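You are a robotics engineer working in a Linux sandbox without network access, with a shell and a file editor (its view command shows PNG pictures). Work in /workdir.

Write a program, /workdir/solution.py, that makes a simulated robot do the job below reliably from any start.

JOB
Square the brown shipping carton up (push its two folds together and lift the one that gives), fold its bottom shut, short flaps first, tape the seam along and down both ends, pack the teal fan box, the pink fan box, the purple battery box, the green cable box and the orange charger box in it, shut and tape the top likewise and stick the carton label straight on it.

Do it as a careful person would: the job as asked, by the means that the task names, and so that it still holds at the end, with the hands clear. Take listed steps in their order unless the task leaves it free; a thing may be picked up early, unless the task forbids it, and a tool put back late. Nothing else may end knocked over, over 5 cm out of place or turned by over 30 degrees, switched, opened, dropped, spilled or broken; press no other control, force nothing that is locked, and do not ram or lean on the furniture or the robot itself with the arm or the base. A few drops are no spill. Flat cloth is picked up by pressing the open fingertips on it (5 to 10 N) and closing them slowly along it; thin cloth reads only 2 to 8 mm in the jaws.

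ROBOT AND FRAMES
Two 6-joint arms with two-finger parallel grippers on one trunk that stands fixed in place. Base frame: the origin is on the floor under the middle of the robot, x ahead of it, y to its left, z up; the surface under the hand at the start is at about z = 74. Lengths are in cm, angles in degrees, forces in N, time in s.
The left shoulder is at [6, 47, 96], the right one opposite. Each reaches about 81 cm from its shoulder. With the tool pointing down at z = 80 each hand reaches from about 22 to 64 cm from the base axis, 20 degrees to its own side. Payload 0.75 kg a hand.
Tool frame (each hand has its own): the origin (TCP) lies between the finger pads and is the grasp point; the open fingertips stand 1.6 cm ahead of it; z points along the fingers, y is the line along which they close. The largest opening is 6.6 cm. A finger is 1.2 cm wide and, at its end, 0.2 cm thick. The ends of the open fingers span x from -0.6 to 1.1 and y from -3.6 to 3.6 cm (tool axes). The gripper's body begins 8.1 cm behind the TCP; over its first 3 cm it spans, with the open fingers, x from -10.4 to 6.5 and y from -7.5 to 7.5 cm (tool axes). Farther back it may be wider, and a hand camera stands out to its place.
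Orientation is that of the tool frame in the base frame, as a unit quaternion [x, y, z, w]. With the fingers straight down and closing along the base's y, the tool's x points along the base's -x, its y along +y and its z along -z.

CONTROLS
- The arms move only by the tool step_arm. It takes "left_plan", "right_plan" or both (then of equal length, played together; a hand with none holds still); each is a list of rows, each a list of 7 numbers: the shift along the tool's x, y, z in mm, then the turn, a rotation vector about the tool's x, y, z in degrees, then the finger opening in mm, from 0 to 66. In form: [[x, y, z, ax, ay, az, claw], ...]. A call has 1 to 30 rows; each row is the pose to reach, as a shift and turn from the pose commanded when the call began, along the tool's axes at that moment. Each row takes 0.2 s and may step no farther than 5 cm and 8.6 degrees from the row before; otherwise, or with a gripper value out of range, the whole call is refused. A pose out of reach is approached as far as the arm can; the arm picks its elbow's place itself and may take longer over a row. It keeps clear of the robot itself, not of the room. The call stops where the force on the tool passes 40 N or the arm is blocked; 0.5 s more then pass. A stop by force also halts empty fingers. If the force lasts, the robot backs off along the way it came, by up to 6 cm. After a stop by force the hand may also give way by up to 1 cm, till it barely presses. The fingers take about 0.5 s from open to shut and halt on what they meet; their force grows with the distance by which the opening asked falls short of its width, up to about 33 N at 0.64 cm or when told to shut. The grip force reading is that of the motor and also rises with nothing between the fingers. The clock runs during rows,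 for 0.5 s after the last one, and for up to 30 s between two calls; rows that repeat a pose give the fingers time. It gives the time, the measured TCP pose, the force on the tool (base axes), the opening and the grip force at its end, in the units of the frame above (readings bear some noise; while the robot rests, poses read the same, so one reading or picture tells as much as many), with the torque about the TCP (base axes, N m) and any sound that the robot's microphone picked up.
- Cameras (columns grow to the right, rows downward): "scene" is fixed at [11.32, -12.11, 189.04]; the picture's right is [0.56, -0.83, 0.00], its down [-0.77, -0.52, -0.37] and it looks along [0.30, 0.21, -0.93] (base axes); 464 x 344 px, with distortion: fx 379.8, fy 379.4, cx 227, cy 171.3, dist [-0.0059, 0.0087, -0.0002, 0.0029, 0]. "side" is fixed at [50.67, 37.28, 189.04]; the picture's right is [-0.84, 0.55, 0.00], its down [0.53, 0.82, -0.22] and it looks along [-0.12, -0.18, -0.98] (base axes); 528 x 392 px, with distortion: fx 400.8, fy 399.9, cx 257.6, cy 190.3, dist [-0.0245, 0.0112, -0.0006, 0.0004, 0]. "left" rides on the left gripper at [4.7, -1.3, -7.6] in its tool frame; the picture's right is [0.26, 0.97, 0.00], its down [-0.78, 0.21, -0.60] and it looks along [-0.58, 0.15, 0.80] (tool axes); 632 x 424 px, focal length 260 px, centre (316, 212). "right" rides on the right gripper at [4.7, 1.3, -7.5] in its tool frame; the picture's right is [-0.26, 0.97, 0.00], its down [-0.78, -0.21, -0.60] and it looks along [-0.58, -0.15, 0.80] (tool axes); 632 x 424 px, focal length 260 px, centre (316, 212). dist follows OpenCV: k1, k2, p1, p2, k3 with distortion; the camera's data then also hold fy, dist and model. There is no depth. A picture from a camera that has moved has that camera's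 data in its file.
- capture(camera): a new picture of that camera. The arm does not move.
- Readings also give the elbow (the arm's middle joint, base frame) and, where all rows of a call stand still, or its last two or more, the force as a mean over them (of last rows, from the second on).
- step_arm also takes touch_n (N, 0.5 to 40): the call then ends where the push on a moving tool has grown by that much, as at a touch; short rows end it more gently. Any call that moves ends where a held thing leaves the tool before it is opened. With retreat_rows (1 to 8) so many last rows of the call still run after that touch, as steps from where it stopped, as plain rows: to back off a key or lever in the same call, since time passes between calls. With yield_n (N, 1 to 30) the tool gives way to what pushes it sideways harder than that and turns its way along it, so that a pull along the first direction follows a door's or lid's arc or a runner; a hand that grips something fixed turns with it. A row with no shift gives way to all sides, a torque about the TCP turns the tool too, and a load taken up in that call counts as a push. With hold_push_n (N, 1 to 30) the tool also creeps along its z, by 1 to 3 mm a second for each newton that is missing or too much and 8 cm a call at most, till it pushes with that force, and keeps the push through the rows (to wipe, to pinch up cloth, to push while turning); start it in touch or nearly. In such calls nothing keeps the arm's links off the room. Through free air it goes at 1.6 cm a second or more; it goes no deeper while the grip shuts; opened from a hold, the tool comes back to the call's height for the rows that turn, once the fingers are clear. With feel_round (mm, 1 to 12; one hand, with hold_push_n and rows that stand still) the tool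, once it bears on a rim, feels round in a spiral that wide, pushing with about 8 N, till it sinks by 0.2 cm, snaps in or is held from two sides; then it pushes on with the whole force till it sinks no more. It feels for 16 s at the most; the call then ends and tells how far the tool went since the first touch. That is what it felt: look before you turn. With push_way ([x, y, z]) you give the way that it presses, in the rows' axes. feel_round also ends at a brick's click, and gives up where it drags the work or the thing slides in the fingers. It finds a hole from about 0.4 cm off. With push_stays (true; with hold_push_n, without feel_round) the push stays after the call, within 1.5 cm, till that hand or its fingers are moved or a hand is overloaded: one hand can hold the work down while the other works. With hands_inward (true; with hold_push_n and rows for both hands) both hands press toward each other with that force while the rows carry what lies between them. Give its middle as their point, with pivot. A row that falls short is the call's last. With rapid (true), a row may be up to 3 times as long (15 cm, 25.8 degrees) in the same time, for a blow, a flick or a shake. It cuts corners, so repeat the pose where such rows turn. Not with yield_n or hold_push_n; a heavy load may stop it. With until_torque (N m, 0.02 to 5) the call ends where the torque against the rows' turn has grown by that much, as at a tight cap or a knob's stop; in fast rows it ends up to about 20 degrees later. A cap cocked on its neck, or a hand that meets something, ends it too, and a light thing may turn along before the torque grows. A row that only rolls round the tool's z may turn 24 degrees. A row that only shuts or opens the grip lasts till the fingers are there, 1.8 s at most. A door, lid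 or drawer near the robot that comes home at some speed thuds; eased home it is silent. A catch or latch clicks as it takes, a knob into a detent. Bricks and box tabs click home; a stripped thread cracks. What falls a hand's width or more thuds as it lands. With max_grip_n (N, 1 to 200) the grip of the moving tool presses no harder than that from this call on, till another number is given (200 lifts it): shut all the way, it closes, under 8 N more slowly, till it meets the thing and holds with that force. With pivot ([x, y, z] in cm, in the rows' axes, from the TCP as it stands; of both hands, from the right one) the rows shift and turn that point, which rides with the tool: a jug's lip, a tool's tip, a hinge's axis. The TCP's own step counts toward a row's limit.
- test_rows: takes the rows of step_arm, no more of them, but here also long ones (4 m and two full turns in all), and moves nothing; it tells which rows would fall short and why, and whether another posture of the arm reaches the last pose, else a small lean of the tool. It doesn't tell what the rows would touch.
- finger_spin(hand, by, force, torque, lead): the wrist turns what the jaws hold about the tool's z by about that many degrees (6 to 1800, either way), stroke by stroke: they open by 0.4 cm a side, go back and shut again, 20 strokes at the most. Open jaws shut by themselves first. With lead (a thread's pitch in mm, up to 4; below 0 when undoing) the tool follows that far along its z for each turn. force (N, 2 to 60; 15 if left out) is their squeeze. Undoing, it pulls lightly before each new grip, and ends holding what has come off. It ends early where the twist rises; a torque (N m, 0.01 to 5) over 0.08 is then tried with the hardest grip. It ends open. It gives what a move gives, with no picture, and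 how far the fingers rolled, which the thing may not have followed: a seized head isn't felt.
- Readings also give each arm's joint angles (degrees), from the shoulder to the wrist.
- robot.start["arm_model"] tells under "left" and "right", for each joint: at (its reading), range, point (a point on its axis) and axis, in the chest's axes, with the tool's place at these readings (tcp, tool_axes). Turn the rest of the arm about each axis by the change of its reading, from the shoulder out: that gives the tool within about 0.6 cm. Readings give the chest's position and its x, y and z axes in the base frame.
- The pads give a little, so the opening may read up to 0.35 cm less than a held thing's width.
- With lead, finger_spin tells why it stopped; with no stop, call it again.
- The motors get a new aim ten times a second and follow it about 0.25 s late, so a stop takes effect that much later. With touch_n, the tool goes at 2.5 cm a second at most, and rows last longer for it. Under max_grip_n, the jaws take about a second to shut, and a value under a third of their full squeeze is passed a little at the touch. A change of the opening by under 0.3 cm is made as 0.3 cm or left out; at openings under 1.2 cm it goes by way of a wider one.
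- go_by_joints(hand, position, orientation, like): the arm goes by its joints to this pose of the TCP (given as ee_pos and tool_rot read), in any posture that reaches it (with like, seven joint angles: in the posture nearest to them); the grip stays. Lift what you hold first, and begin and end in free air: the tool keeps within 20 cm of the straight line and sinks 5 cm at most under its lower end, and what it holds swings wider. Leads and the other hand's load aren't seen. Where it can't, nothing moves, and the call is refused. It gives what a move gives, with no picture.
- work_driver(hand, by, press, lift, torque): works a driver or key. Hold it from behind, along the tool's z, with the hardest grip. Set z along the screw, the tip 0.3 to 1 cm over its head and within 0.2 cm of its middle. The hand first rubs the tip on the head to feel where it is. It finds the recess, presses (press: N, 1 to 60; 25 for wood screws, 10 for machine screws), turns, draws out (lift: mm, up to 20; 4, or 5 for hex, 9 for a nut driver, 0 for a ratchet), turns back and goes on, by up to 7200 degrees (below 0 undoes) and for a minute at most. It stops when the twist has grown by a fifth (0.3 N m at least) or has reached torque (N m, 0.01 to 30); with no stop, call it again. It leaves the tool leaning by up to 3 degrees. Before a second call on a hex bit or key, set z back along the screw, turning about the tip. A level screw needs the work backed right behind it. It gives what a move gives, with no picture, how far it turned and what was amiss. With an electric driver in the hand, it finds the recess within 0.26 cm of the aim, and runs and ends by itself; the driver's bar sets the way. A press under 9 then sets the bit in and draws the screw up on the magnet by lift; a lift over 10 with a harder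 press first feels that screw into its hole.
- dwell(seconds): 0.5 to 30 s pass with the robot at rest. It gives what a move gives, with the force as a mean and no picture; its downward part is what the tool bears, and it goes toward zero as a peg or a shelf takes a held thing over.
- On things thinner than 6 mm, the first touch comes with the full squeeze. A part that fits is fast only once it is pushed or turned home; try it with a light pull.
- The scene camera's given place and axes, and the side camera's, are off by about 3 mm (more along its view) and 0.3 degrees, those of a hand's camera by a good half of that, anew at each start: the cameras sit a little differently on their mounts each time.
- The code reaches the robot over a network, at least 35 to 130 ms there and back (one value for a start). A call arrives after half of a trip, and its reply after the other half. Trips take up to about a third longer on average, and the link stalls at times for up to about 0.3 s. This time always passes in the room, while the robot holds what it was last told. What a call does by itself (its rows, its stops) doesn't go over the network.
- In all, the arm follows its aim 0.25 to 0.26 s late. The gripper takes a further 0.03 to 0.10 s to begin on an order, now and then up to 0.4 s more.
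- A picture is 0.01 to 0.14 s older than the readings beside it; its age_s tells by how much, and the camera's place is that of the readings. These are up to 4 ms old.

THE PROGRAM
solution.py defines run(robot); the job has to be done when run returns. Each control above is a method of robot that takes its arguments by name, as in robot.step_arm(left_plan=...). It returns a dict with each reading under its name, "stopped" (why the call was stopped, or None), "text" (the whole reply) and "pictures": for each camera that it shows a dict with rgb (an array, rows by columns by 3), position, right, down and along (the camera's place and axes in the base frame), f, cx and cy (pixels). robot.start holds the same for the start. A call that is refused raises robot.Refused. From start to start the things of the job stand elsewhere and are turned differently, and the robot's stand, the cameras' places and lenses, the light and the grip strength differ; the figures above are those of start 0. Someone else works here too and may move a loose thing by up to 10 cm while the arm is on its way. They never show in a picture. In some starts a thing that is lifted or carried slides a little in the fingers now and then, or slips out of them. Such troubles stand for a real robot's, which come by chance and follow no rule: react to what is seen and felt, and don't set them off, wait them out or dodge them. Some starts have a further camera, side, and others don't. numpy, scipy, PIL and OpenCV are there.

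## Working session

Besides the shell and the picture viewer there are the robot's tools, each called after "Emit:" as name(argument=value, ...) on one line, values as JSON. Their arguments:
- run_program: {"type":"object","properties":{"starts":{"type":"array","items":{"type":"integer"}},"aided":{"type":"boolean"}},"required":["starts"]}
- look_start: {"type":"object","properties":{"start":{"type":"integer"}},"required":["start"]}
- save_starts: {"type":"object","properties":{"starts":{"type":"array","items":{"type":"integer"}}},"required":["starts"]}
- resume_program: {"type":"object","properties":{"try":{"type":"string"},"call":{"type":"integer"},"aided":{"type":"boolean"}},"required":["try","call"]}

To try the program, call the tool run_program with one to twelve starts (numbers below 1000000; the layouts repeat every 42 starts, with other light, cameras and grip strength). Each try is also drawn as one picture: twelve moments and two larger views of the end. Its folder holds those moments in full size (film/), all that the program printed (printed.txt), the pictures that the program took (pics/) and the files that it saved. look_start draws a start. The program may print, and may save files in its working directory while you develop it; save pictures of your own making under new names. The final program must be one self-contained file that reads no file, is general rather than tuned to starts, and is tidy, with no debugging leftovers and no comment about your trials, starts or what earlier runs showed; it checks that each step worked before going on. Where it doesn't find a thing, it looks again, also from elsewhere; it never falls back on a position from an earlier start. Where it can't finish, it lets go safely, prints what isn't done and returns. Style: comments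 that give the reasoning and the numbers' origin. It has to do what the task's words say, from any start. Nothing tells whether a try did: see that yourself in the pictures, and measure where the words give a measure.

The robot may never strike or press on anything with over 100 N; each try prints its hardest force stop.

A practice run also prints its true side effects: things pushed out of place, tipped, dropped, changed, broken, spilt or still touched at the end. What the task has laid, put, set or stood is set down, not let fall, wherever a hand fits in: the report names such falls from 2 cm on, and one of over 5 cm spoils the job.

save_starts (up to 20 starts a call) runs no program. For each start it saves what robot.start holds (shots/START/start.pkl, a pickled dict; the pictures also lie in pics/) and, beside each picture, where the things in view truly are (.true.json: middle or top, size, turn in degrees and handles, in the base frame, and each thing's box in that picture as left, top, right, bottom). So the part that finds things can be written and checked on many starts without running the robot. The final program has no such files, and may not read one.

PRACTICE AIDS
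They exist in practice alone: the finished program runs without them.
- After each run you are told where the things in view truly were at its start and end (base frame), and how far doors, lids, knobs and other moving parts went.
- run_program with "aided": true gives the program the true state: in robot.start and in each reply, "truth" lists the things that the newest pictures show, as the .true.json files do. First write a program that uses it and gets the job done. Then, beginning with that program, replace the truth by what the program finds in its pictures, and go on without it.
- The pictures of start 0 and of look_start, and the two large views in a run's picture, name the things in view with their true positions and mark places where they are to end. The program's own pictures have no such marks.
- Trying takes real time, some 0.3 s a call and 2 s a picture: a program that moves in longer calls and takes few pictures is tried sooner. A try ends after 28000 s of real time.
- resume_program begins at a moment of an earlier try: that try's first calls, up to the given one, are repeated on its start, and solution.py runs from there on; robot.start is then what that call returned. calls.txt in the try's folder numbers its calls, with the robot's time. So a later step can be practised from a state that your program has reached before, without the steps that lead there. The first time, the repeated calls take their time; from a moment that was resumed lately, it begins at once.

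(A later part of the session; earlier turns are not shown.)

```bash
cd /workdir && cat src/2_eyes.py src/3_things.py
```

```text
# ---------------------------------------------------------------------------------------------
# Seeing
# ---------------------------------------------------------------------------------------------

def block(size, centre=(0, 0, 0)):
    """Points along the edges of a box."""
    grid = np.array(list(itertools.product((-1, -0.5, 0, 0.5, 1), repeat=3)))
    return grid[(np.abs(grid) == 1).sum(1) >= 2] * size / 2 + centre


def disc(radius, centre):
    return np.array([vec(cos(a), sin(a), 0) * radius + centre for a in range(0, 360, 20)])


def line(start, by):
    return np.linspace(start, start + by, 16)


def placed(place, *parts):
    return [place() + part @ place.axes.T for part in parts]


class View:
    """A picture with its camera's pose, and its pixels sorted by colour."""

    def __init__(self, picture, white):
        self.rgb = picture["rgb"]
        self.position = vec(*picture["position"])
        self.axes = np.column_stack([picture["right"], picture["down"], picture["along"]])
        self.focal = vec(picture["f"], picture.get("fy", picture["f"]))
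        self.centre = vec(picture["cx"], picture["cy"])
        self.lens = picture.get("dist", np.zeros(5))
        self.white = white
        self.sums = {}

    def project(self, points):
        """Pixel coordinates (a pixel's middle is at .5) and depth."""
        local = (points - self.position) @ self.axes
        x, y = (local[:, :2] / np.maximum(local[:, 2:], 0.1)).T
        k1, k2, p1, p2, k3 = self.lens
        r = np.minimum(x * x + y * y, 1.5)
        scale = 1 + r * (k1 + r * (k2 + r * k3))
        bent = np.column_stack([x * scale + 2 * p1 * x * y + p2 * (r + 2 * x * x),
                                y * scale + p1 * (r + 2 * y * y) + 2 * p2 * x * y])
        return bent * self.focal + self.centre, local[:, 2]

    def sample(self, image, points):
        """The image's values at these points (rows by columns by 3); 0 where they are out of view."""
        pixels, depth = self.project(points.reshape(-1, 3))
        pixels[depth < 2] = -10
        pixels = (np.clip(pixels, -10, 2000) - 0.5).astype(np.float32).reshape(*points.shape[:2], 2)
        return cv2.remap(image.astype(np.float32), pixels, None, cv2.INTER_LINEAR)

    @cached_property
    def hsv(self):
        return cv2.split(cv2.cvtColor(cv2.GaussianBlur((self.rgb / self.white).astype(np.float32), (0, 0), 0.6),
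                                      cv2.COLOR_RGB2HSV))

    @cached_property
    def masks(self):
        """The hue bands lie midway between the things' own hues."""
        hue, saturation, value = self.hsv
        coloured = (saturation > 0.24) & (saturation * value > 0.06)
        # The teal box is only some 20 degrees off the table's hue, so that is taken from the picture.
        teal = np.median(np.r_[hue[coloured & (hue > 140) & (hue < 175)], [163] * 500]) + 9
        bands = dict(red=(352, 373), brown=(13, 55), green=(65, 138), table=(138, teal), teal=(teal, 200),
                     purple=(245, 300), pink=(300, 352))
        masks = {name: coloured & ((hue - a) % 360 < b - a) for name, (a, b) in bands.items()}
        return dict(masks, orange=masks["brown"] & (hue < 29) & (saturation > 0.44), white=~coloured & (value > 0.62),
                    dark=~coloured & (value <= 0.62), none=np.zeros_like(coloured))

    def mask(self, *colours):
        return np.any([self.masks[colour] for colour in colours], axis=0)

    @property
    def tan(self):
        """How deep a brown each pixel is: about 0.4 on the card and 0.7 on the tape."""
        return self.hsv[1] * self.masks["brown"]

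    @property
    def shade(self):
        return -np.log(self.hsv[2] + 0.02)

    def band(self, image, points, across, width):
        """How far `across` from these points a band of this width stands out in the image, and by how much."""
        offsets, count = np.arange(-160, 161) / 20, int(width * 20)
        profile = self.sample(image, points[:, None] + offsets[:, None] * across).mean(0)
        inner, outer = (np.convolve(profile, np.ones(k), "same") for k in (count + 1, count + 17))
        contrast = (inner / (count + 1) - (outer - inner) / 16) * (np.abs(offsets) < 4)
        return offsets[contrast.argmax()], contrast.max()

    def votes(self, paint):
        """+1 on the thing's colours, -1 on those that it cannot have, 0 on what may hide it."""
        return self.mask(*paint[0]).astype(np.float32) - self.mask(*paint[1])

    def covered(self, paint, part):
        """The sum of the votes inside the outline of a convex part, to a fraction of a pixel."""
        if paint not in self.sums:
            self.sums[paint] = np.pad(np.cumsum(self.votes(paint), axis=1), ((0, 0), (1, 1)))
        sums = self.sums[paint]
        pixels, depth = self.project(part)
        if (depth > 2).sum() < 3:
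            return 0.0
        a = cv2.convexHull(pixels[depth > 2].astype(np.float32))[:, 0].astype(float)
        b = np.roll(a, 1, axis=0)
        y = np.arange(max(0, np.ceil(a[:, 1].min() * 2 - 0.5)), min(len(sums) * 2, a[:, 1].max() * 2 - 0.5)) / 2 + 0.25
        share = (y[:, None] - a[:, 1]) / (b[:, 1] - a[:, 1] + 1e-9)
        x, crosses = a[:, 0] + share * (b[:, 0] - a[:, 0]), (share >= 0) & (share <= 1)
        ends = np.clip([np.where(crosses, x, 1e4).min(1), np.where(crosses, x, -1e4).max(1)], 0, sums.shape[1] - 2)
        row, column = y.astype(int), ends.astype(int)
        at_ends = sums[row, column] + (ends - column) * (sums[row, column + 1] - sums[row, column])
        return float((at_ends[1] - at_ends[0]).sum() / 2)


def fit(views, paint, shape, guess, spread):
    """The numbers for which the outline of shape(*numbers) covers the thing's colours best.

    `spread` is how far each number may be from its guess: a coarse scan of that range keeps the
    simplex search that follows off a neighbour's edge.
    """
    guess, spread = vec(*guess), vec(*spread)

    def cost(scaled):
        parts = shape(*(guess + scaled * spread))
        return 1e-3 * scaled @ scaled - sum(view.covered(paint, part) for view in views for part in parts)

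    best = np.zeros(len(guess))
    for width in (1.0, 0.4):
        for axis in np.eye(len(guess)):
            best = min((best + axis * k for k in np.linspace(-width, width, 9)), key=cost)
    for size in (0.2, 0.05):
        best = minimize(cost, best, method="Nelder-Mead", options=dict(
            initial_simplex=np.vstack([best, best + size * np.eye(len(guess))]), xatol=0.004, fatol=1e9)).x
    return guess + best * spread


def evidence(views, paint, parts):
    """The share of the known pixels in the outline that are the thing's, and how many cm2 these are."""
    good = bad = area = 0.0
    for view in views:
        own = sum(view.covered((paint[0], ("none",)), part) for part in parts)
        good, bad = good + own, bad - sum(view.covered((("none",), paint[1]), part) for part in parts)
        area = max(area, own * (np.linalg.norm(parts[0].mean(0) - view.position) / view.focal[0]) ** 2)
    return good / max(good + bad, 1), area


class Eyes:
    """Takes pictures and puts their cameras where they truly are."""

    def __init__(self, robot, arms):
        self.robot, self.arms = robot, arms
        self.white = {name: self.white_of(picture["rgb"]) for name, picture in robot.start["pictures"].items()}
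        self.fixed = [name for name in self.white if name not in ("left", "right")]
        self.shift = {name: np.zeros(2) for name in self.fixed}

    @staticmethod
    def white_of(rgb):
        """A camera's white: the brightest of the nearly grey pixels, which are paper or wall."""
        pixels = rgb.reshape(-1, 3).astype(float)
        grey = pixels[pixels.min(1) > 0.72 * pixels.max(1)]
        low, high = np.percentile(grey.sum(1), [88, 98])
        return grey[(grey.sum(1) >= low) & (grey.sum(1) <= high)].mean(0)

    def picture(self, name):
        return self.robot.capture(camera=name)["pictures"][name]

    def room(self):
        """New views from the fixed cameras."""
        views = [View(self.picture(name), self.white[name]) for name in self.fixed]
        for name, view in zip(self.fixed, views):
            view.centre += self.shift[name]
        return views

    def line_up(self, views, paint, parts):
        """Shifts the fixed cameras' pictures so that they show these parts where the hands see them."""
        for name, view in zip(self.fixed, views):
            def shape(right, down):
                slope = view.axes[:, :2] @ (vec(right, down) / view.focal)
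                return [part + np.outer((part - view.position) @ view.axes[:, 2], slope) for part in parts]
            self.shift[name] = np.clip(fit([view], paint, shape, (0, 0), (5, 5)), -8, 8)
            view.centre += self.shift[name]

    def hand(self, arm):
        view = View(self.picture(arm.name), self.white[arm.name])
        view.position, view.axes = self.true_camera(arm, arm.angles, view, arm.offset, arm.mount)
        return view

    @staticmethod
    def true_camera(arm, angles, view, offset, mount):
        (read, read_axes), (true, true_axes) = arm.forward(angles), arm.forward(angles + offset)
        change = true_axes @ read_axes.T
        return true + change @ (view.position - read) + true_axes @ mount[:3], change @ view.axes @ turned(mount[3:])

    # Postures in which both hand cameras see the leaflet ahead, with the wrists bent so differently
    # that each joint's offset shows.
    CALIBRATION_POSTURES = np.array([[65, -25, 143, -76, 47, 91], [52, 8, 89, -29, 49, 18], [25, -2, 113, 56, 32, -74],
                                     [70, -29, 143, -90, 34, -83], [82, 1, 122, -72, 73, -43]], float)
    # Expected size of the six offsets and of the camera's shift and turn, from the robot's description.
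    CALIBRATION_SPREAD = vec(1.5, 0.4, 0.4, 2.5, 2.5, 2.5, 0.17, 0.17, 0.17, 0.17, 0.17, 0.17)

    def calibrate(self):
        """Finds the joints' offsets as those with which the rays to the same specks meet."""
        shots = []
        for posture in self.CALIBRATION_POSTURES:
            self.arms.move({arm: Way(*arm.forward(posture), OPEN, at=TCP) for arm in self.arms.both},
                           step=4, turn=8, swing=True, hold=1)
            for arm in self.arms.both:
                shots.append((arm, arm.angles, View(self.picture(arm.name), self.white[arm.name])))
        unknowns = self.adjust(shots, *self.match(shots))
        for arm, values in zip(self.arms.both, unknowns.reshape(2, 12)):
            arm.offset, arm.mount = values[:6], values[6:]
            arm.aim, arm.wanted = arm.aim + arm.offset, arm.wanted + arm.offset
            arm.way = Way(*arm.forward(arm.aim), OPEN, at=TCP)
            self.white[arm.name] = np.median([self.white_of(v.rgb) for a, _, v in shots if a is arm], axis=0)

    @staticmethod
    def match(shots):
        """Specks seen in three or more shots: for each sighting its speck, its shot and its ray's slopes."""
        sift, matcher = cv2.SIFT_create(contrastThreshold=0.02, enable_precise_upscale=True), cv2.BFMatcher()
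        slopes, looks = [], []
        for _, _, view in shots:
            points, look = sift.detectAndCompute(cv2.cvtColor(view.rgb, cv2.COLOR_RGB2GRAY), None)
            slopes.append((np.array([p.pt for p in points]) + 0.5 - view.centre) / view.focal)
            looks.append(np.sqrt(look / look.sum(1, keepdims=True)))
        groups = {}
        for i, j in itertools.combinations(range(len(shots)), 2):
            pairs = np.array([(m.queryIdx, m.trainIdx) for m, second in matcher.knnMatch(looks[i], looks[j], k=2)
                              if m.distance < 0.75 * second.distance]).reshape(-1, 2).astype(int)
            # Specks on the fingers stay put in the picture and tell nothing.
            pairs = pairs[np.linalg.norm(slopes[i][pairs[:, 0]] - slopes[j][pairs[:, 1]], axis=1) > 0.01]
            if len(pairs) < 12:
                continue
            _, agree = cv2.findEssentialMat(slopes[i][pairs[:, 0]], slopes[j][pairs[:, 1]], np.eye(3),
                                            cv2.RANSAC, 0.999, 0.003)
            if agree is not None and agree.sum() >= 12:
                for a, b in pairs[agree.ravel() > 0]:
                    group = groups.get((i, a), frozenset({(i, a)})) | groups.get((j, b), frozenset({(j, b)}))
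                    groups.update(dict.fromkeys(group, group))
        tracks = [g for g in set(groups.values()) if 3 <= len(g) == len({shot for shot, _ in g})]
        if len(tracks) < 30:
            raise Trouble("the hand cameras show too little to calibrate the arms by")
        seen = np.array([(k, shot, *slopes[shot][point]) for k, track in enumerate(tracks) for shot, point in track])
        return seen[:, 0].astype(int), seen[:, 1].astype(int), seen[:, 2:]

    def adjust(self, shots, speck, shot, slopes):
        """Bundle adjustment by Gauss-Newton steps; `width` is the miss (a slope) beyond which a sighting fades."""
        spread = np.tile(self.CALIBRATION_SPREAD, 2)
        unknowns = np.zeros(24)

        def cameras(values):
            own = dict(zip(self.arms.both, values.reshape(2, 12)))
            poses = [self.true_camera(arm, angles, view, own[arm][:6], own[arm][6:]) for arm, angles, view in shots]
            return np.array([p for p, _ in poses])[shot], np.array([a for _, a in poses])[shot]

        def misses(origin, axes, points):
            local = np.einsum("nji,nj->ni", axes, points[speck] - origin)
            depth = np.maximum(local[:, 2:], 3)
            return local[:, :2] / depth - slopes, depth

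        def per_speck(values):
            total = np.zeros((speck.max() + 1, *values.shape[1:]))
            np.add.at(total, speck, values)
            return total

        for width in vec(25, 15, 10, 6, 4, 3, 2, 2, 1.5, 1, 1, 1) / 260:
            origin, axes = cameras(unknowns)
            rays = np.einsum("nij,nj->ni", axes, np.c_[slopes, np.ones(len(slopes))])
            across = np.eye(3) - rays[:, :, None] * rays[:, None, :] / (rays ** 2).sum(1)[:, None, None]
            trust = np.ones(len(rays))
            for _ in range(5):
                weighted = across * (trust + 1e-6)[:, None, None]
                points = np.linalg.solve(per_speck(weighted) + 1e-9 * np.eye(3), per_speck(weighted @ origin[..., None]))[..., 0]
                miss, depth = misses(origin, axes, points)
                trust = (depth[:, 0] > 12) / (1 + (miss ** 2).sum(1) / width ** 2) ** 2
            weight = (np.sqrt(trust * (per_speck(trust)[speck] > 1.5)) / (width / 2))[:, None, None]
            by_point = weight * np.stack([misses(origin, axes, points + 1e-3 * d)[0] - miss for d in np.eye(3)], 2) / 1e-3
            by_unknown = weight * np.stack([misses(*cameras(unknowns + 1e-3 * d), points)[0] - miss
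                                            for d in np.eye(24)], 2) / 1e-3
            # The specks' own places are solved for and taken out (Schur complement).
            rest = np.concatenate([by_unknown, weight * miss[..., None]], axis=2)
            transposed = by_point.transpose(0, 2, 1)
            follow = np.linalg.solve(per_speck(transposed @ by_point) + 1e-6 * np.eye(3), per_speck(transposed @ rest))
            rest = (rest - by_point @ follow[speck]).reshape(-1, 25)
            unknowns -= np.linalg.solve(rest[:, :24].T @ rest[:, :24] + np.diag(spread ** -2),
                                        rest[:, :24].T @ rest[:, 24] + unknowns / spread ** 2)
        if (trust > 0.25).mean() < 0.4:
            raise Trouble("the hand cameras' pictures do not agree with one another")
        return unknowns


# ---------------------------------------------------------------------------------------------
# The things. Sizes are measured on them; each has its own frame, with heights above the table.
# ---------------------------------------------------------------------------------------------

def table_grid(height):
    """Points a cm apart over the part of the table that the hands reach."""
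    x, y = np.meshgrid(np.arange(14.0, 76), np.arange(-56.0, 70), indexing="ij")
    return np.dstack([x, y, np.full_like(x, TABLE + height)])


@dataclass(frozen=True)
class Thing:
    name: str
    paint: tuple        # its colours, and those that show where it is not
    parts: tuple        # its coloured parts, each a convex cloud of points
    patch: float        # half the width of the first part, by which it is sought
    area: float         # cm2 of its colours that a clear view shows at least
    period: float = 180
    share: float = 0.75  # of the outline that has its colours at least

    def shape(self, x, y, yaw):
        return placed(Place(x, y, yaw), *self.parts)

    def refine(self, views, guess, spread=(2, 2, 8)):
        """Its place near the guess, or None if what is there does not look like it."""
        x, y, yaw = fit(views, self.paint, self.shape, (guess.x, guess.y, guess.yaw), spread)
        share, area = evidence(views, self.paint, self.shape(x, y, yaw))
        return Place(x, y, wrap(yaw, self.period)) if share > self.share and area > self.area else None

    def search(self, views, allowed=lambda points: True):
        """Its place anywhere on the table. Steep views count most, as low ones smear it along their line."""
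        middle = self.parts[0].mean(0)
        grid = table_grid(middle[2])
        seen = sum(view.sample(view.mask(*self.paint[0]), grid) * view.axes[2, 2] ** 2 for view in views)
        spots = cv2.GaussianBlur(seen, (0, 0), self.patch) - cv2.GaussianBlur(seen, (0, 0), 2 * self.patch)
        spots *= allowed(grid)
        for _ in range(3):
            spot = grid[np.unravel_index(spots.argmax(), spots.shape)]
            guesses = [Place(*spot[:2], yaw).moved(*-middle[:2]) for yaw in np.arange(0, self.period, 6)]
            guess = max(guesses, key=lambda g: sum(view.covered(self.paint, part) for view in views
                                                   for part in placed(g, *self.parts)))
            place = self.refine(views, guess, (1 + self.patch, 1 + self.patch, 15))
            if place:
                return place
            spots[np.linalg.norm(grid - spot, axis=2) < 2 * self.patch] = 0
        return None


def standing(size):
    return block(vec(*size), (0, 0, size[2] / 2))


FAN, SMALL, CHARGER = (18.4, 5.9, 6.6), (7.2, 4.0, 2.4), (7.0, 4.2, 3.4)
SIZES = dict(teal=FAN, pink=FAN, purple=SMALL, green=SMALL, orange=CHARGER)
BOXES = {colour: Thing(colour + " box", ((colour,), ("table",)), (standing(size),), size[1] / 2,
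                       0.25 * size[0] * size[1]) for colour, size in SIZES.items()}

# From near by, over the dark table, a hand camera overexposes them, the orange one to a pale brown.
PALE_BOXES = {colour: replace(box, paint=(("brown" if colour == "orange" else colour, "white"), ("table",)))
              for colour, box in BOXES.items()}

CARD = ("brown",), ("table", "white")
FLAT_CARTON = Thing("flat carton", CARD, (standing((28.4, 42.7, 1.1)),), 10, 400)

# The tape gun lies on its side, x from the handle to the nose; its roll's hub and its handle are red.
GUN = Thing("tape gun", (("red",), ("table", "brown", "white")),
            (disc(3.7, (3.63, 0.85, 5.3)), block(vec(13.0, 2.15, 2.85), (-8.85, -1.8, 2.85))), 3, 35, 360)

LABEL_SIZE, LABEL_HEIGHT = vec(11.4, 7.6, 0), 7.5
LABEL = Thing("label", (("white",), ("table", "dark")), (block(LABEL_SIZE, (0, 0, LABEL_HEIGHT)),), 3, 40)

# The squared carton, x across it and y along its seams: half its outer size, and its panels.
WIDE, LONG, WALL, FLAP = 9.35, 12.9, 10.1, 9.15
BOARD = 0.35  # the card's thickness; the folds lie in its inner face
BOTTOM, TOP = 19.4, 10.4  # height of the shut bottom while it stands on its top flaps, and of the shut top


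def upper_edge(side, angle):
    """Of the carton lying open toward the robot, its end walls at `angle` to the table (90 is square)."""
    across = 2 * (WIDE - BOARD)
    return vec(0, side * (LONG - BOARD + BOARD * sin(angle)) - across * cos(angle), 2 * BOARD + across * sin(angle))


def tube(x, y, yaw, angle):
    section = [vec(0, LONG, 0), vec(0, -LONG, 0), upper_edge(1, angle), upper_edge(-1, angle)]
    return placed(Place(x, y, yaw), np.array([p + X * k * (WALL / 2 + FLAP) for p in section for k in (-1, 0, 1)]))


def carton(height, share=0.75):
    """The square carton with an outline this high, as its flaps stand."""
    return Thing("carton", CARD, (standing((2 * WIDE, 2 * LONG, height)),), 8, 200, share=share)


OPEN_CARTON = carton(BOARD + WALL + FLAP, 0.5)
# Lying open toward the robot, with its frame under the middle of its walls.
LYING_CARTON = Thing("carton", CARD, (standing((BOARD + WALL + FLAP, 2 * LONG, 2 * WIDE)) - X * (FLAP - BOARD) / 2,),
                     8, 200, 360)


@dataclass(frozen=True)
class Block:
    """Something to keep clear of."""
    place: Place
    size: tuple

    def gap(self, points):
        beyond = np.abs(self.place.local(points)) - vec(*self.size) * (0.5, 0.5, 1)
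        return np.linalg.norm(np.maximum(beyond, 0), axis=-1) + np.minimum(beyond.max(-1), 0)


def gun_blocks(gun):
    """Handle, roll (as an eight-pointed star within its circle's reach) and nose."""
    return [Block(gun.moved(-8.0, -1.2), (14.8, 3.4, 4.3)), Block(gun.moved(12.5, -3.6), (5.7, 5.2, 5.6)),
            *(Block(gun.moved(3.63, 0.85, a), (10.9, 4.5, 5.8)) for a in (0, 45, 90, 135))]


def feeder_block(label):
    return Block(label.moved(2.6), (11.8, 12.0, LABEL_HEIGHT))


# The robot's own base plate, with the margin that the robot keeps from it.
PLATE = Block(Place(0, 0), (35, 160, 14))
# The hand behind its fingers, in the tool's axes: their rail, the camera, the bracket opposite it, the wrist.
HAND_BODY = np.r_[block(vec(3.6, 15, 2.5), (0, 0, -9.35)), block(vec(2.3, 5, 2.2), (5.35, 0, -8.5)),
                  block(vec(4.9, 5.2, 4), (-7.95, 0, -11.5)), block(vec(6, 7, 6), (0, 0, -HAND))]
```

```bash
cd /workdir && cat src/4_bench.py src/5_carton.py src/6_flaps.py
```

```text
# ---------------------------------------------------------------------------------------------
# The bench: what stands where
# ---------------------------------------------------------------------------------------------

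def looking(target, axes, distance):
    """Has the target in the half of the hand camera's picture that the fingers leave free."""
    return Way(target, axes, OPEN, at=vec(4.7, 0, -7.6) + distance * vec(-sin(17), 0, cos(17)))


class Bench:
    """Finds the things and keeps their places."""

    def __init__(self, robot):
        self.arms = Arms(robot)
        self.eyes = Eyes(robot, self.arms)
        self.left, self.right = self.both = self.arms.both
        self.move = self.arms.move
        self.carton = self.angle = self.spot = self.gun = self.label = None
        self.boxes = {}

    def lookout(self, arm, back=0):
        """High and to the side of the carton, looking at it and hiding little from the fixed cameras."""
        return looking(vec(37, 4, 80), pointing(-70 * arm.side, 62), 47 + back)

    def withdraw(self, *arms):
        self.move({arm: self.lookout(arm) for arm in arms}, step=4, turn=8, swing=True)

    def views(self, *arms):
        return self.eyes.room() + [self.eyes.hand(arm) for arm in arms]

    def sweep(self, arm):
        """Views of this arm's side of the table from above, for what the fixed cameras miss."""
        for x, y in ((33, 40), (50, 36), (42, 20)):
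            self.move({arm: looking(vec(x, y * arm.side, TABLE), DOWN, 42)}, step=4, turn=8, swing=True)
            yield self.eyes.hand(arm)

    def seek(self, thing, arm, views, allowed=lambda points: True):
        """The thing's place, if need be after looking from elsewhere."""
        place = thing.search(views, allowed)
        if place is None:
            views = list(self.sweep(arm))
            place = thing.search(views + self.eyes.room(), allowed)
            self.withdraw(arm)
        if place is None:
            raise Trouble(f"the {thing.name} is nowhere to be seen")
        return place

    def seek_box(self, colour, views):
        """The orange box is nearly the colour of the carton and of the leaflet's drawings; it is not sought there."""
        def allowed(points):
            beside = (np.abs(self.carton.local(points)[..., :2]) > self.footprint).any(-1)
            return (beside & (points[..., 1] > 8) & ((points[..., 0] < self.far) | (points[..., 1] > 28))
                    if colour == "orange" else points[..., 1] > -15)
        return self.seek(BOXES[colour], self.left, views, allowed)

    def seek_gun(self, views):
        return self.seek(GUN, self.right, views, lambda points: points[..., 1] < 5)

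    def seek_label(self, views):
        return self.seek(LABEL, self.right, views, lambda points: points[..., 1] < -18)

    def survey(self):
        """Calibrates the arms, lines the fixed cameras up with them on the flat carton, and finds all things."""
        self.arms.zero()
        self.eyes.calibrate()
        self.withdraw(*self.both)
        views = self.views(*self.both)
        rough = self.seek(FLAT_CARTON, self.right, views)
        self.carton, self.footprint = FLAT_CARTON.refine(views[-2:], rough) or rough, (15, 22)
        self.eyes.line_up(views, CARD, placed(self.carton, *FLAT_CARTON.parts))
        self.move({arm: looking(vec(41, 38 * arm.side, TABLE), DOWN, 45) for arm in self.both},
                  step=4, turn=8, swing=True)
        views += [self.eyes.hand(arm) for arm in self.both]
        self.measure_table(views)
        self.gun, self.label = self.seek_gun(views), self.seek_label(views)
        self.boxes = {colour: self.seek_box(colour, views) for colour in BOXES}
        self.withdraw(*self.both)

    def measure_table(self, views):
        """The table's near edge, the wall 5 cm beyond its left end, and the leaflet's foot behind the carton."""
        grid = table_grid(0)
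        green = np.max([view.sample(view.mask("table"), grid) for view in views[-2:]], axis=0)
        self.near = grid[np.argmax(green.mean(1) > 0.1), 0, 0]
        self.wall = grid[0, green.mean(0) > 0.1, 1].max(initial=55) + 5
        steepest = min(views[:len(self.eyes.fixed)], key=lambda view: view.axes[2, 2])
        paper = cv2.blur(steepest.sample(steepest.mask("white"), grid), (9, 3)) > 0.6
        paper &= (grid[..., 0] > 45) & (np.abs(grid[..., 1] - 5) < 20)
        self.far = grid[paper, 0].min(initial=76)

    def gap(self, points):
        """How far each point is from the loose things and the leaflet."""
        blocks = [*gun_blocks(self.gun), feeder_block(self.label),
                  *(Block(place, SIZES[colour]) for colour, place in self.boxes.items())]
        return np.min([self.far - points[..., 0], *(b.gap(points) for b in blocks)], axis=0)

    def roomiest(self, places, points, margin, cost):
        """Of these places the cheapest at which the points keep their margin, or come nearest to it."""
        turns = {yaw: points @ rot(Z, yaw).T for yaw in {place.yaw for place in places}}
        lack = np.maximum(margin - self.gap(np.array([turns[p.yaw] + (p.x, p.y, TABLE) for p in places])), 0).max(1)
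        best = np.argmin(20 * lack + [cost(place) for place in places])
        print('roomiest', places[best], lack[best])
        return places[best]

    def find_carton(self, thing, *arms, spread=(3, 3, 10)):
        """Looks where the carton was left, then as far around as someone may have moved it."""
        for attempt in range(3):
            views = self.views(*arms)
            place = thing.refine(views, self.carton, spread)
            if place is None or place.distance(self.carton) > 3:
                place = thing.refine(views, thing.refine(views, self.carton, (12, 12, 30)) or self.carton, spread)
            if place:
                self.carton = replace(place, yaw=self.carton.yaw + wrap(place.yaw - self.carton.yaw, 180))
                return views
            if arms:
                self.move({arm: self.lookout(arm, 3 + 3 * attempt) for arm in arms}, swing=True)
        raise Trouble("the carton does not look as it should by now")

    def approach(self, arm, thing, place, hover, seek):
        """Hovers over the thing until a look from there finds it right under the hand."""
        for attempt in range(5):
            self.move({arm: hover(place)}, step=4, swing=True)
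            self.arms.settle(arm)
            found = thing.refine([self.eyes.hand(arm)], place)
            print('approach', thing.name, *(np.round(list(vars(p).values()), 2) for p in (place, found) if p))
            if found and found.distance(place) < 1.5:
                hover(found)
                return found
            if found is None:
                self.withdraw(arm)
            place = found or seek(self.views(arm))
        raise Trouble(f"the {thing.name} is not found from near by")


# ---------------------------------------------------------------------------------------------
# Squaring, turning and tumbling the carton
# ---------------------------------------------------------------------------------------------

FLAT_HALF = 21.4  # from the flat carton's middle to a fold


def finger(side):
    """The end of one open finger, in the tool's axes."""
    return vec(0, side * OPEN / 2, 1.6)


class Handler(Bench):

    def make_room(self):
        """Slides the flat carton under two fingertips to where the hands fit in beside its folds."""
        hands = np.array([(x, side * (FLAT_HALF + out), z) for x in (-1.5, 0, 1.5)
                          for side, out, z in ((1, 1.4, 0), (1, 3.4, 3), (1, 5.6, 6.4), (-1, 1.4, 0), (-1, 3.6, 5.6))])
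        rim = np.array([(x, y, 0.5) for x in np.linspace(-14.2, 14.2, 13) for y in np.linspace(-FLAT_HALF, FLAT_HALF, 19)
                        if abs(x) > 14 or abs(y) > 21])

        def cost(place):
            effort = 0.3 * place.distance(now) + 0.02 * abs(place.yaw - now.yaw) + (4 + 3 * attempt) * (place != now)
            reach = max(place.x - 45, 0) + 2 * max(max(self.near + 11, 33) - place.x, 0)
            return effort + reach + 0.5 * max(abs(place.yaw) - 7, 0)

        def tip(arm, place, height, push=0 * Z):
            return Way(place(0, 13 * arm.side, height), DOWN, 0, push)

        for attempt in range(3):
            now = self.carton
            goal = self.roomiest([Place(now.x + dx, now.y + dy, now.yaw * share) for dx in range(-12, 9)
                                  for dy in np.arange(-9, 9.1, 0.5) for share in (0, 0.25, 0.5, 0.75, 1)],
                                 np.r_[hands, rim], 0.4, cost)
            if goal == now:
                return
            self.move({arm: tip(arm, now, 12) for arm in self.both}, swing=True)
            self.move({arm: tip(arm, now, 3) for arm in self.both})
            # The table's friction, about half the push, is added along the way.
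            drag = {arm: 2.5 * unit(tip(arm, goal, 0).point - tip(arm, now, 0).point) - 5 * Z for arm in self.both}
            self.move({arm: [tip(arm, now, 1, -5 * Z), tip(arm, goal, 1, drag[arm]), tip(arm, goal, 1),
                             tip(arm, goal, 4), tip(arm, goal, 12)] for arm in self.both}, step=1)
            self.withdraw(*self.both)
            self.carton = goal
            self.find_carton(FLAT_CARTON, *self.both, spread=(6, 6, 15))

    def on_edge(self, floor, angle, push=(0, 0), off=(0, 0)):
        """The open right hand astride the tube's upper edge: one pad beside it, one fingertip on top.

        `floor` is the wall that lies on the table; `push` and `off` are inward and upward.
        """
        tilt = np.interp(angle, (10, 30), (18, 24))
        depth = OPEN * sin(tilt)
        return Way(floor(*upper_edge(-1, angle) + (0, off[0] + depth * sin(tilt), off[1] - depth)),
                   floor.axes @ rot(X, tilt) @ DOWN, OPEN, floor.axes @ vec(0, *push), finger(-1))

    def at_fold(self, floor, angle, push, off=0.0, height=0.0):
        """The left fingers as a stop at the fold that stays down, leaning clear of the rising wall."""
        return Way(floor(0, LONG - 0.1 + off, height + np.interp(angle, (10, 40), (0, 0.5))),
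                   floor.axes @ rot(X, -max(19, angle - 50)) @ DOWN, 0, floor.axes @ vec(0, -push, -push / 8))

    def prise(self, force):
        """Pushes the folds together and lifts the right one; tells whether the carton gave.

        Flat, it is close to a dead centre: it opens only if the long walls take the push, so the
        left fingers lean until their tip meets the lower layer and the right ones bear on the upper.
        """
        floor = self.carton.moved(0, FLAT_HALF - LONG + BOARD)

        def go(*stations, **how):
            self.move({self.left: [self.at_fold(floor, *station) for station in stations],
                       self.right: [Way(floor(*upper_edge(-1, angle) + (0, 0.3 - off, height - 1.3)),
                                        floor.axes @ rot(X, 3 + 0.5 * angle) @ DOWN, 0, floor.axes @ Y * push)
                                    for angle, push, off, height in stations]}, **how)

        go((2, 0, 1, 12), swing=True)
        go((2, 0, 1, 3))
        self.arms.settle(*self.both)
        go((2, 0, 1, -0.1), (2, 2, 0, -0.1), (2, 8, 0, 0), (2, force, 0, 0), (8, force, 0, 0), step=0.6, hold=2)
        go((12, 18, 0, 0), (17, 14, 0, 0), (25, 10, 0, 0), (45, 6, 0, 0), step=0.8)
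        # Opened to 45 degrees, the folds are 2.8 cm closer than those of a carton lifted flat.
        opened = np.linalg.norm(self.left.here().point - self.right.here().point) < 2 * FLAT_HALF - 1.6
        if opened:
            go((62, 5, 0, 0), (45, 2, 0, 0), (30, 0, 0, 0), (15, 0, 1.3, 0), step=1.5, touching=True)
            self.move({self.right: self.right.way.shifted(7 * Z)})
            self.carton = floor
        else:
            go((25, 6, 0, 0), (2, 6, 0, 0), (2, 0, 1, 0), (2, 0, 1, 12), step=1.5)
            self.withdraw(*self.both)
        return opened

    def open_up(self, sagged):
        """Raises the tube against the left fingers, sliding it along to give them room, and holds it."""
        floor = self.carton
        for height, swing in ((9, True), (-0.2, False)):
            self.move({self.left: self.at_fold(floor, sagged, 0, 0.8, height),
                       self.right: self.on_edge(floor, sagged, off=(-1, height))}, step=2, swing=swing, touching=not swing)
        slide = np.clip(floor.y - 3, 0, 16.5)
        stations = [(floor.moved(0, np.interp(angle, (max(sagged, 25), 80), (0, -slide))), angle, 5)
                    for angle in np.linspace(sagged, 80, 6)]
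        self.move({self.left: [self.at_fold(*station) for station in stations],
                   self.right: [self.on_edge(at, angle, (push, 0), (0, 0.3)) for at, angle, push in stations]},
                  step=1, turn=4)
        self.carton = stations[-1][0]
        self.move({self.right: self.on_edge(self.carton, 80, (3, -8))})
        aside = self.at_fold(self.carton, 80, 0, 3, 3)
        self.move({self.left: [self.at_fold(self.carton, 80, 0, 1.5, 1.5), aside, aside.shifted(19 * Z)]})

    def overbend(self, start):
        """The left fingertips lean the tube over to the folds' limit of 135 degrees and let the card set.

        Held there for some seconds, it springs back by just the 45 degrees to square.
        """
        def on_top(angle, push=0.0, height=0.0):
            return Way(self.carton(*upper_edge(1, angle) + (0, -5, height)), self.carton.axes @ DOWN, 0, -push * Z)

        self.move({self.left: on_top(start, 0, 4)}, swing=True)
        self.move({self.left: on_top(start, 7)}, step=1)
        if self.right.way.push.any():
            self.move({self.right: [self.on_edge(self.carton, start, off=off) for off in ((-1, 1), (-5, 7))]})
        self.move({self.left: [on_top(a, np.interp(a, (100, 125), (7, 2))) for a in np.linspace(start, 137, 8)]}, step=1)
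        self.arms.wait(6)
        self.move({self.left: [*(on_top(a, 2) for a in np.linspace(135, 93, 6)), on_top(93, 0, 1), on_top(93, 0, 6)]}, step=1)
        self.withdraw(*self.both)

    def find_tube(self):
        views = self.views(*self.both)
        numbers = self.carton.x, self.carton.y, self.carton.yaw, 80
        for spread in ((8, 8, 15, 70), (2, 2, 5, 10)):
            numbers = fit(views, CARD, tube, numbers, spread)
        self.carton, self.angle = Place(*numbers[:3]), numbers[3]
        print('tube', np.round(numbers, 1))

    def square(self):
        for force in (22, 26, 28, 28):
            self.find_carton(FLAT_CARTON, *self.both)
            self.make_room()
            if self.prise(force):
                break
        else:
            raise Trouble("the flat carton does not open")
        self.angle = 11
        for _ in range(4):
            if self.angle < 65:
                self.open_up(self.angle)
            self.overbend(80 if self.angle < 65 else self.angle)
            self.find_tube()
            if abs(self.angle - 90) < 9:
                return
        raise Trouble("the carton does not stay square")

    def on_flap_edge(self, arm, place, foot, pitch, height, claw, back=0.0, angle=90):
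        """A hand at the short flap that faces the robot while the carton lies; at a pitch of 90 it stands.

        `foot` is how far the carton reaches from its walls' middle to the end that it will stand on.
        The hands are nearly level and high on the flaps: so they pass over the robot's base plate
        at first, and are still within reach at the end.
        """
        frame, skew = place.axes @ rot(Y, pitch), rot(X, angle - 90)
        middle = place(0, 0, WIDE * cos(pitch) + foot * sin(pitch) + height)
        point = vec(2.6 - WALL / 2 - FLAP, arm.side * (LONG - BOARD / 2), -WIDE) + skew @ Z * (WIDE + 6.6)
        return Way(middle + frame @ point, frame @ skew @ pointing(0, 4), claw, at=TCP).backed(back)

    def choose_spot(self, nearest, foot=None):
        """Where the standing carton is worked on: well on the table, in reach and with room to turn it."""
        def cost(place):
            beyond = bool(foot) and self.right.solve(self.on_flap_edge(self.right, place, foot, 90, 0.5, 0)) is None
            return 0.3 * abs(place.y - 4) + 0.4 * place.x + 6 * max(self.near + 10.2 - place.x, 0) + 100 * beyond

        self.spot = self.roomiest([Place(x, y) for x in np.arange(nearest, 45, 0.5) for y in np.arange(-4, 14, 0.5)],
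                                  np.r_[disc(16.2, (0, 0, 0.5)), disc(17.5, (0, 0, 6))], 0.5, cost)

    def stand_up(self, foot, first=0):
        """Pinches the short flaps of the carton, which lies or stands at the `first` pitch, and stands it on the spot."""
        start = self.carton

        def go(*stations, **how):
            self.move({arm: [self.on_flap_edge(arm, place, foot, *rest) for place, *rest in stations]
                       for arm in self.both}, **how)

        go((start, first, 8 * cos(first), 5, 6, self.angle), swing=True)
        go((start, first, 0, 5, 6, self.angle))
        go((start, first, 0, 5, 0, self.angle), step=1.5)
        self.arms.grip(0, *self.both)
        go((start, first, 1.5, 0), *((start.toward(self.spot, share), first + share * (90 - first),
                                      np.interp(share, (0.83, 1), (1.5, 0.4)), 0) for share in np.arange(1, 10) / 9),
           step=2, turn=6)
        go((self.spot, 90, -0.3, 0), step=0.4, hold=2, touching=True)
        self.arms.grip(4, *self.both)
        self.move({arm: [replace(arm.way.shifted(vec(-4, 0, 0.5)), axes=pointing(0, 80)),
                         replace(arm.way.shifted(vec(-6, 0, 6)), axes=pointing(0, 65))] for arm in self.both}, step=2)
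        self.withdraw(*self.both)
        self.carton, self.angle = self.spot, 90

    def stand_on_head(self):
        self.choose_spot(34, WALL / 2 + FLAP)
        self.stand_up(WALL / 2 + FLAP)
        self.find_carton(carton(WALL + 2 * FLAP, 0.4), *self.both)

    def lay_over(self):
        """Tips the carton, taped end away from the robot, onto its side; its end walls now bear a squeeze."""
        self.choose_spot(38.5, WALL / 2 + BOARD)
        start = self.carton
        goal = Place(self.spot.x + 1, self.spot.y)

        def station(arm, pitch, height, out=0.0, push=0.0):
            place = start.toward(goal, min(pitch / 40, 1))
            frame, outward = place.axes @ rot(Y, pitch), place.axes @ Y * arm.side
            middle = place(0, 0, (WALL / 2 + FLAP) * cos(pitch) + WIDE * sin(pitch) + height)
            return Way(middle + frame @ vec(-5, 0, -1) + outward * (LONG + out),
                       place.axes @ rot(X, 6 * arm.side) @ rot(Y, 0.87 * pitch + 10) @ pointing(-90 * arm.side, 0),
                       OPEN, -push * outward, vec(0, 0, 1.6))

        def go(*stations, **how):
            self.move({arm: [station(arm, *numbers) for numbers in stations] for arm in self.both}, **how)

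        go((0, 8, 4), swing=True)
        go((0, 0, 3))
        go((0, 0, 0), (0, 0, 0, 10), step=0.8, hold=1)
        go((0, 3, 0, 10), step=1.2)
        go(*((pitch, 3, 0, 10) for pitch in range(10, 91, 20)), step=2)
        go((90, -0.5, 0, 10), step=1, hold=1)
        go((90, 0, 0.5), (90, 0, 3), step=1.2)
        go((90, 15, 6))
        self.withdraw(*self.both)
        self.carton, self.angle = goal, 90
        self.find_carton(LYING_CARTON, *self.both, spread=(5, 3, 10))

    def stand_upright(self):
        self.stand_up(WALL / 2 + BOARD)
        self.find_carton(OPEN_CARTON, *self.both)

    def twist_to(self, goal, top, wall):
        """Turns the shut carton between open fingertips, the left ones on the wall that faces `wall`.

        They slide on the card, so only their push turns it; packed, it needs them toward opposite corners.
        """
        start = self.carton
        squeeze, aside, dip = (7, 0, 58) if self.boxes else (15, 2.5 * np.clip((goal.yaw - start.yaw) / 20, -1, 1), 68)

        def on_wall(arm, place, out, height=0.0, push=0.0):
            azimuth = place.yaw + wall + (0 if arm is self.left else 180)
            normal, along, _ = rot(Z, azimuth).T
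            point = place(0, 0, top - 2.5 + height) + normal * ((LONG if wall % 180 else WIDE) + out) - along * aside
            return arm.reaching(Way(point, pointing(azimuth + 180, dip), OPEN, -push * normal))

        def go(*stations, **how):
            self.move({arm: [on_wall(arm, *station) for station in stations] for arm in self.both}, **how)

        go((start, 2, 7), swing=True)
        go((start, 2.5, 4.5), (start, 2))
        go(*((start.toward(goal, share), 0, 0, squeeze) for share in np.linspace(0, 1, 10)), step=1.3)
        go((goal, 1.2), (goal, 2, 4), (goal, 2, 7))
        self.carton = goal
        self.withdraw(*self.both)
        self.find_carton(carton(top), *self.both, spread=(3, 3, 15))

    def turn_round(self, top):
        """By 180 degrees in three strokes, so that the other end faces the right hand."""
        for wall, yaw in ((90, 45), (0, 135), (-90, 180)):
            self.twist_to(replace(self.spot, yaw=yaw), top, wall)
        if abs(self.carton.yaw - 180) > 8:
            self.twist_to(replace(self.spot, yaw=180), top, -90)
        self.carton = self.carton.moved(yaw=-180)


# ---------------------------------------------------------------------------------------------
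# Folding the flaps
# ---------------------------------------------------------------------------------------------

def on_flap(hinge, inward, angle, radius, off):
    """The point `off` outside a flap that is folded in by `angle` from upright."""
    return hinge + radius * (sin(angle) * inward + cos(angle) * Z) + off * (sin(angle) * Z - cos(angle) * inward)


class Folder(Handler):
    """`rim` is the height of the long flaps' folds; those of the short ones lie a card's thickness lower."""

    def tip(self, point, azimuth, dip, roll=0, claw=0.0, down=0.0):
        """A hand in the carton's frame. Of an open one the finger farther from the robot is placed."""
        return Way(self.carton(*point), self.carton.axes @ pointing(azimuth, dip, roll), claw, -down * Z,
                   vec(0, -np.sign(azimuth) * claw / 2, TIP[2]))

    def crease_short_flaps(self, rim):
        """Folds both in at once, so that the pushes cancel, and holds them past level to set."""
        def station(arm, angle, radius=6.5, off=0.5):
            point = on_flap(vec(0, arm.side * (LONG - BOARD), rim - BOARD), -arm.side * Y, angle, radius, off)
            return self.tip(point, -90 * arm.side, 56)

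        self.move({arm: station(arm, 0, 13, 3.5) for arm in self.both}, swing=True)
        self.move({arm: [station(arm, 0, 7, 3.5), *(station(arm, a) for a in np.linspace(0, 106, 10))]
                   for arm in self.both}, step=1.5, touching=True)
        self.arms.wait(4)
        self.move({arm: [station(arm, 90, 6, 1), station(arm, 90, 4.5, 6)] for arm in self.both}, step=2)

    def fold_long_flaps(self, rim):
        """Ends with the left fingertips on both long flaps, astride the seam.

        The short flaps spring up by 30 degrees or more and would jam the long ones. So each hand holds
        one down, and the right hand's free finger starts the near long flap over them. The carton is
        so light that a flap only folds while one of the hands presses it onto the table.
        """
        left, right = self.both

        def on_short(height, down=0.0):
            return self.tip((4, LONG - 4.5, rim + height), -90, 30, down=down)

        def astride(x, height, roll, claw=OPEN, deep=3.6, down=0.0):
            return self.tip((x, deep + BOARD - LONG, rim + height), 90, 30, roll, claw, down)

        def on_long(side, angle, y, radius, dip, roll=0, claw=OPEN, force=3.0):
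            """The outer fingertip on the far (side 1) or near long flap, pushing square to it."""
            hinge = vec(side * (WIDE - BOARD), y, rim)
            way = self.tip(on_flap(hinge, -side * X, angle, radius, 0.4), -90 * side, dip, roll, claw)
            return replace(way, at=vec(0, claw / 2, TIP[2]),
                           push=self.carton.axes @ on_flap(0 * Z, -side * X, angle, 0, -force))

        self.move({left: on_short(9), right: astride(-4.5, 10, 0, OPEN, -3)}, swing=True)
        self.move({left: [on_short(7), on_short(5)], right: [astride(-4.5, 7, 0, deep=-3), astride(-4.5, 4.5, 0, deep=2)]})
        # Behind their tips the fingers bear on the end walls' rims.
        self.move({left: [on_short(-0.8), on_short(-1.1, 14)],
                   right: [astride(-4.5, -0.8, 0), astride(-4.5, -1.1, 0, down=12)]}, step=1.2, hold=1)
        # The inner finger rolls on the rim like a wheel, so that it does not drag the carton.
        self.move({right: [astride(x, height, roll, claw, down=12) for x, height, roll, claw in (
            (-4.1, -0.8, 30, OPEN), (-3.6, -0.5, 60, OPEN), (-3.1, -0.3, 85, OPEN), (-3, -0.3, 85, 5.6),
            (-3, -0.3, 85, 4.6))]}, step=0.8, turn=6)
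        # Under 45 degrees the short flaps would wedge it, so the outer finger stays on it all the way down.
        self.move({right: [on_long(-1, angle, -6.7, 6.6, 30, roll, claw) for angle, roll, claw in (
            (57, 75, 4.4), (59, 55, 4.8), (61, 45, 5.3), (63, 35, 5.8), (75, 15, 5.8), (85, 0, 5.8))]}, step=0.8, turn=6)
        self.move({right: [*(on_long(-1, 90, -6.7, 6.4, 40, -10, claw, 5) for claw in (5.8, 4.4, 3, 1.5, 0)),
                           on_long(-1, 90, -6.7, 6.4, 45, 0, 0, 12)]}, step=0.8, turn=6)
        self.move({left: [on_short(2), self.tip((4, 17, rim + 8), -90, 48), on_long(1, -20, 17, 7.5, 48, force=0),
                          on_long(1, -20, 7, 7.5, 48, force=0)]}, step=2)
        self.move({left: [*(on_long(1, angle, 7, np.interp(angle, (50, 90), (7.2, 6)), 48) for angle in range(-5, 86, 15)),
                          on_long(1, 90, 7, 5.8, 48, force=12)]}, step=1.2)
        free = right.way.shifted(2 * Z, push=0 * Z)
        self.move({right: [free, free.backed(9)]}, step=2)
```

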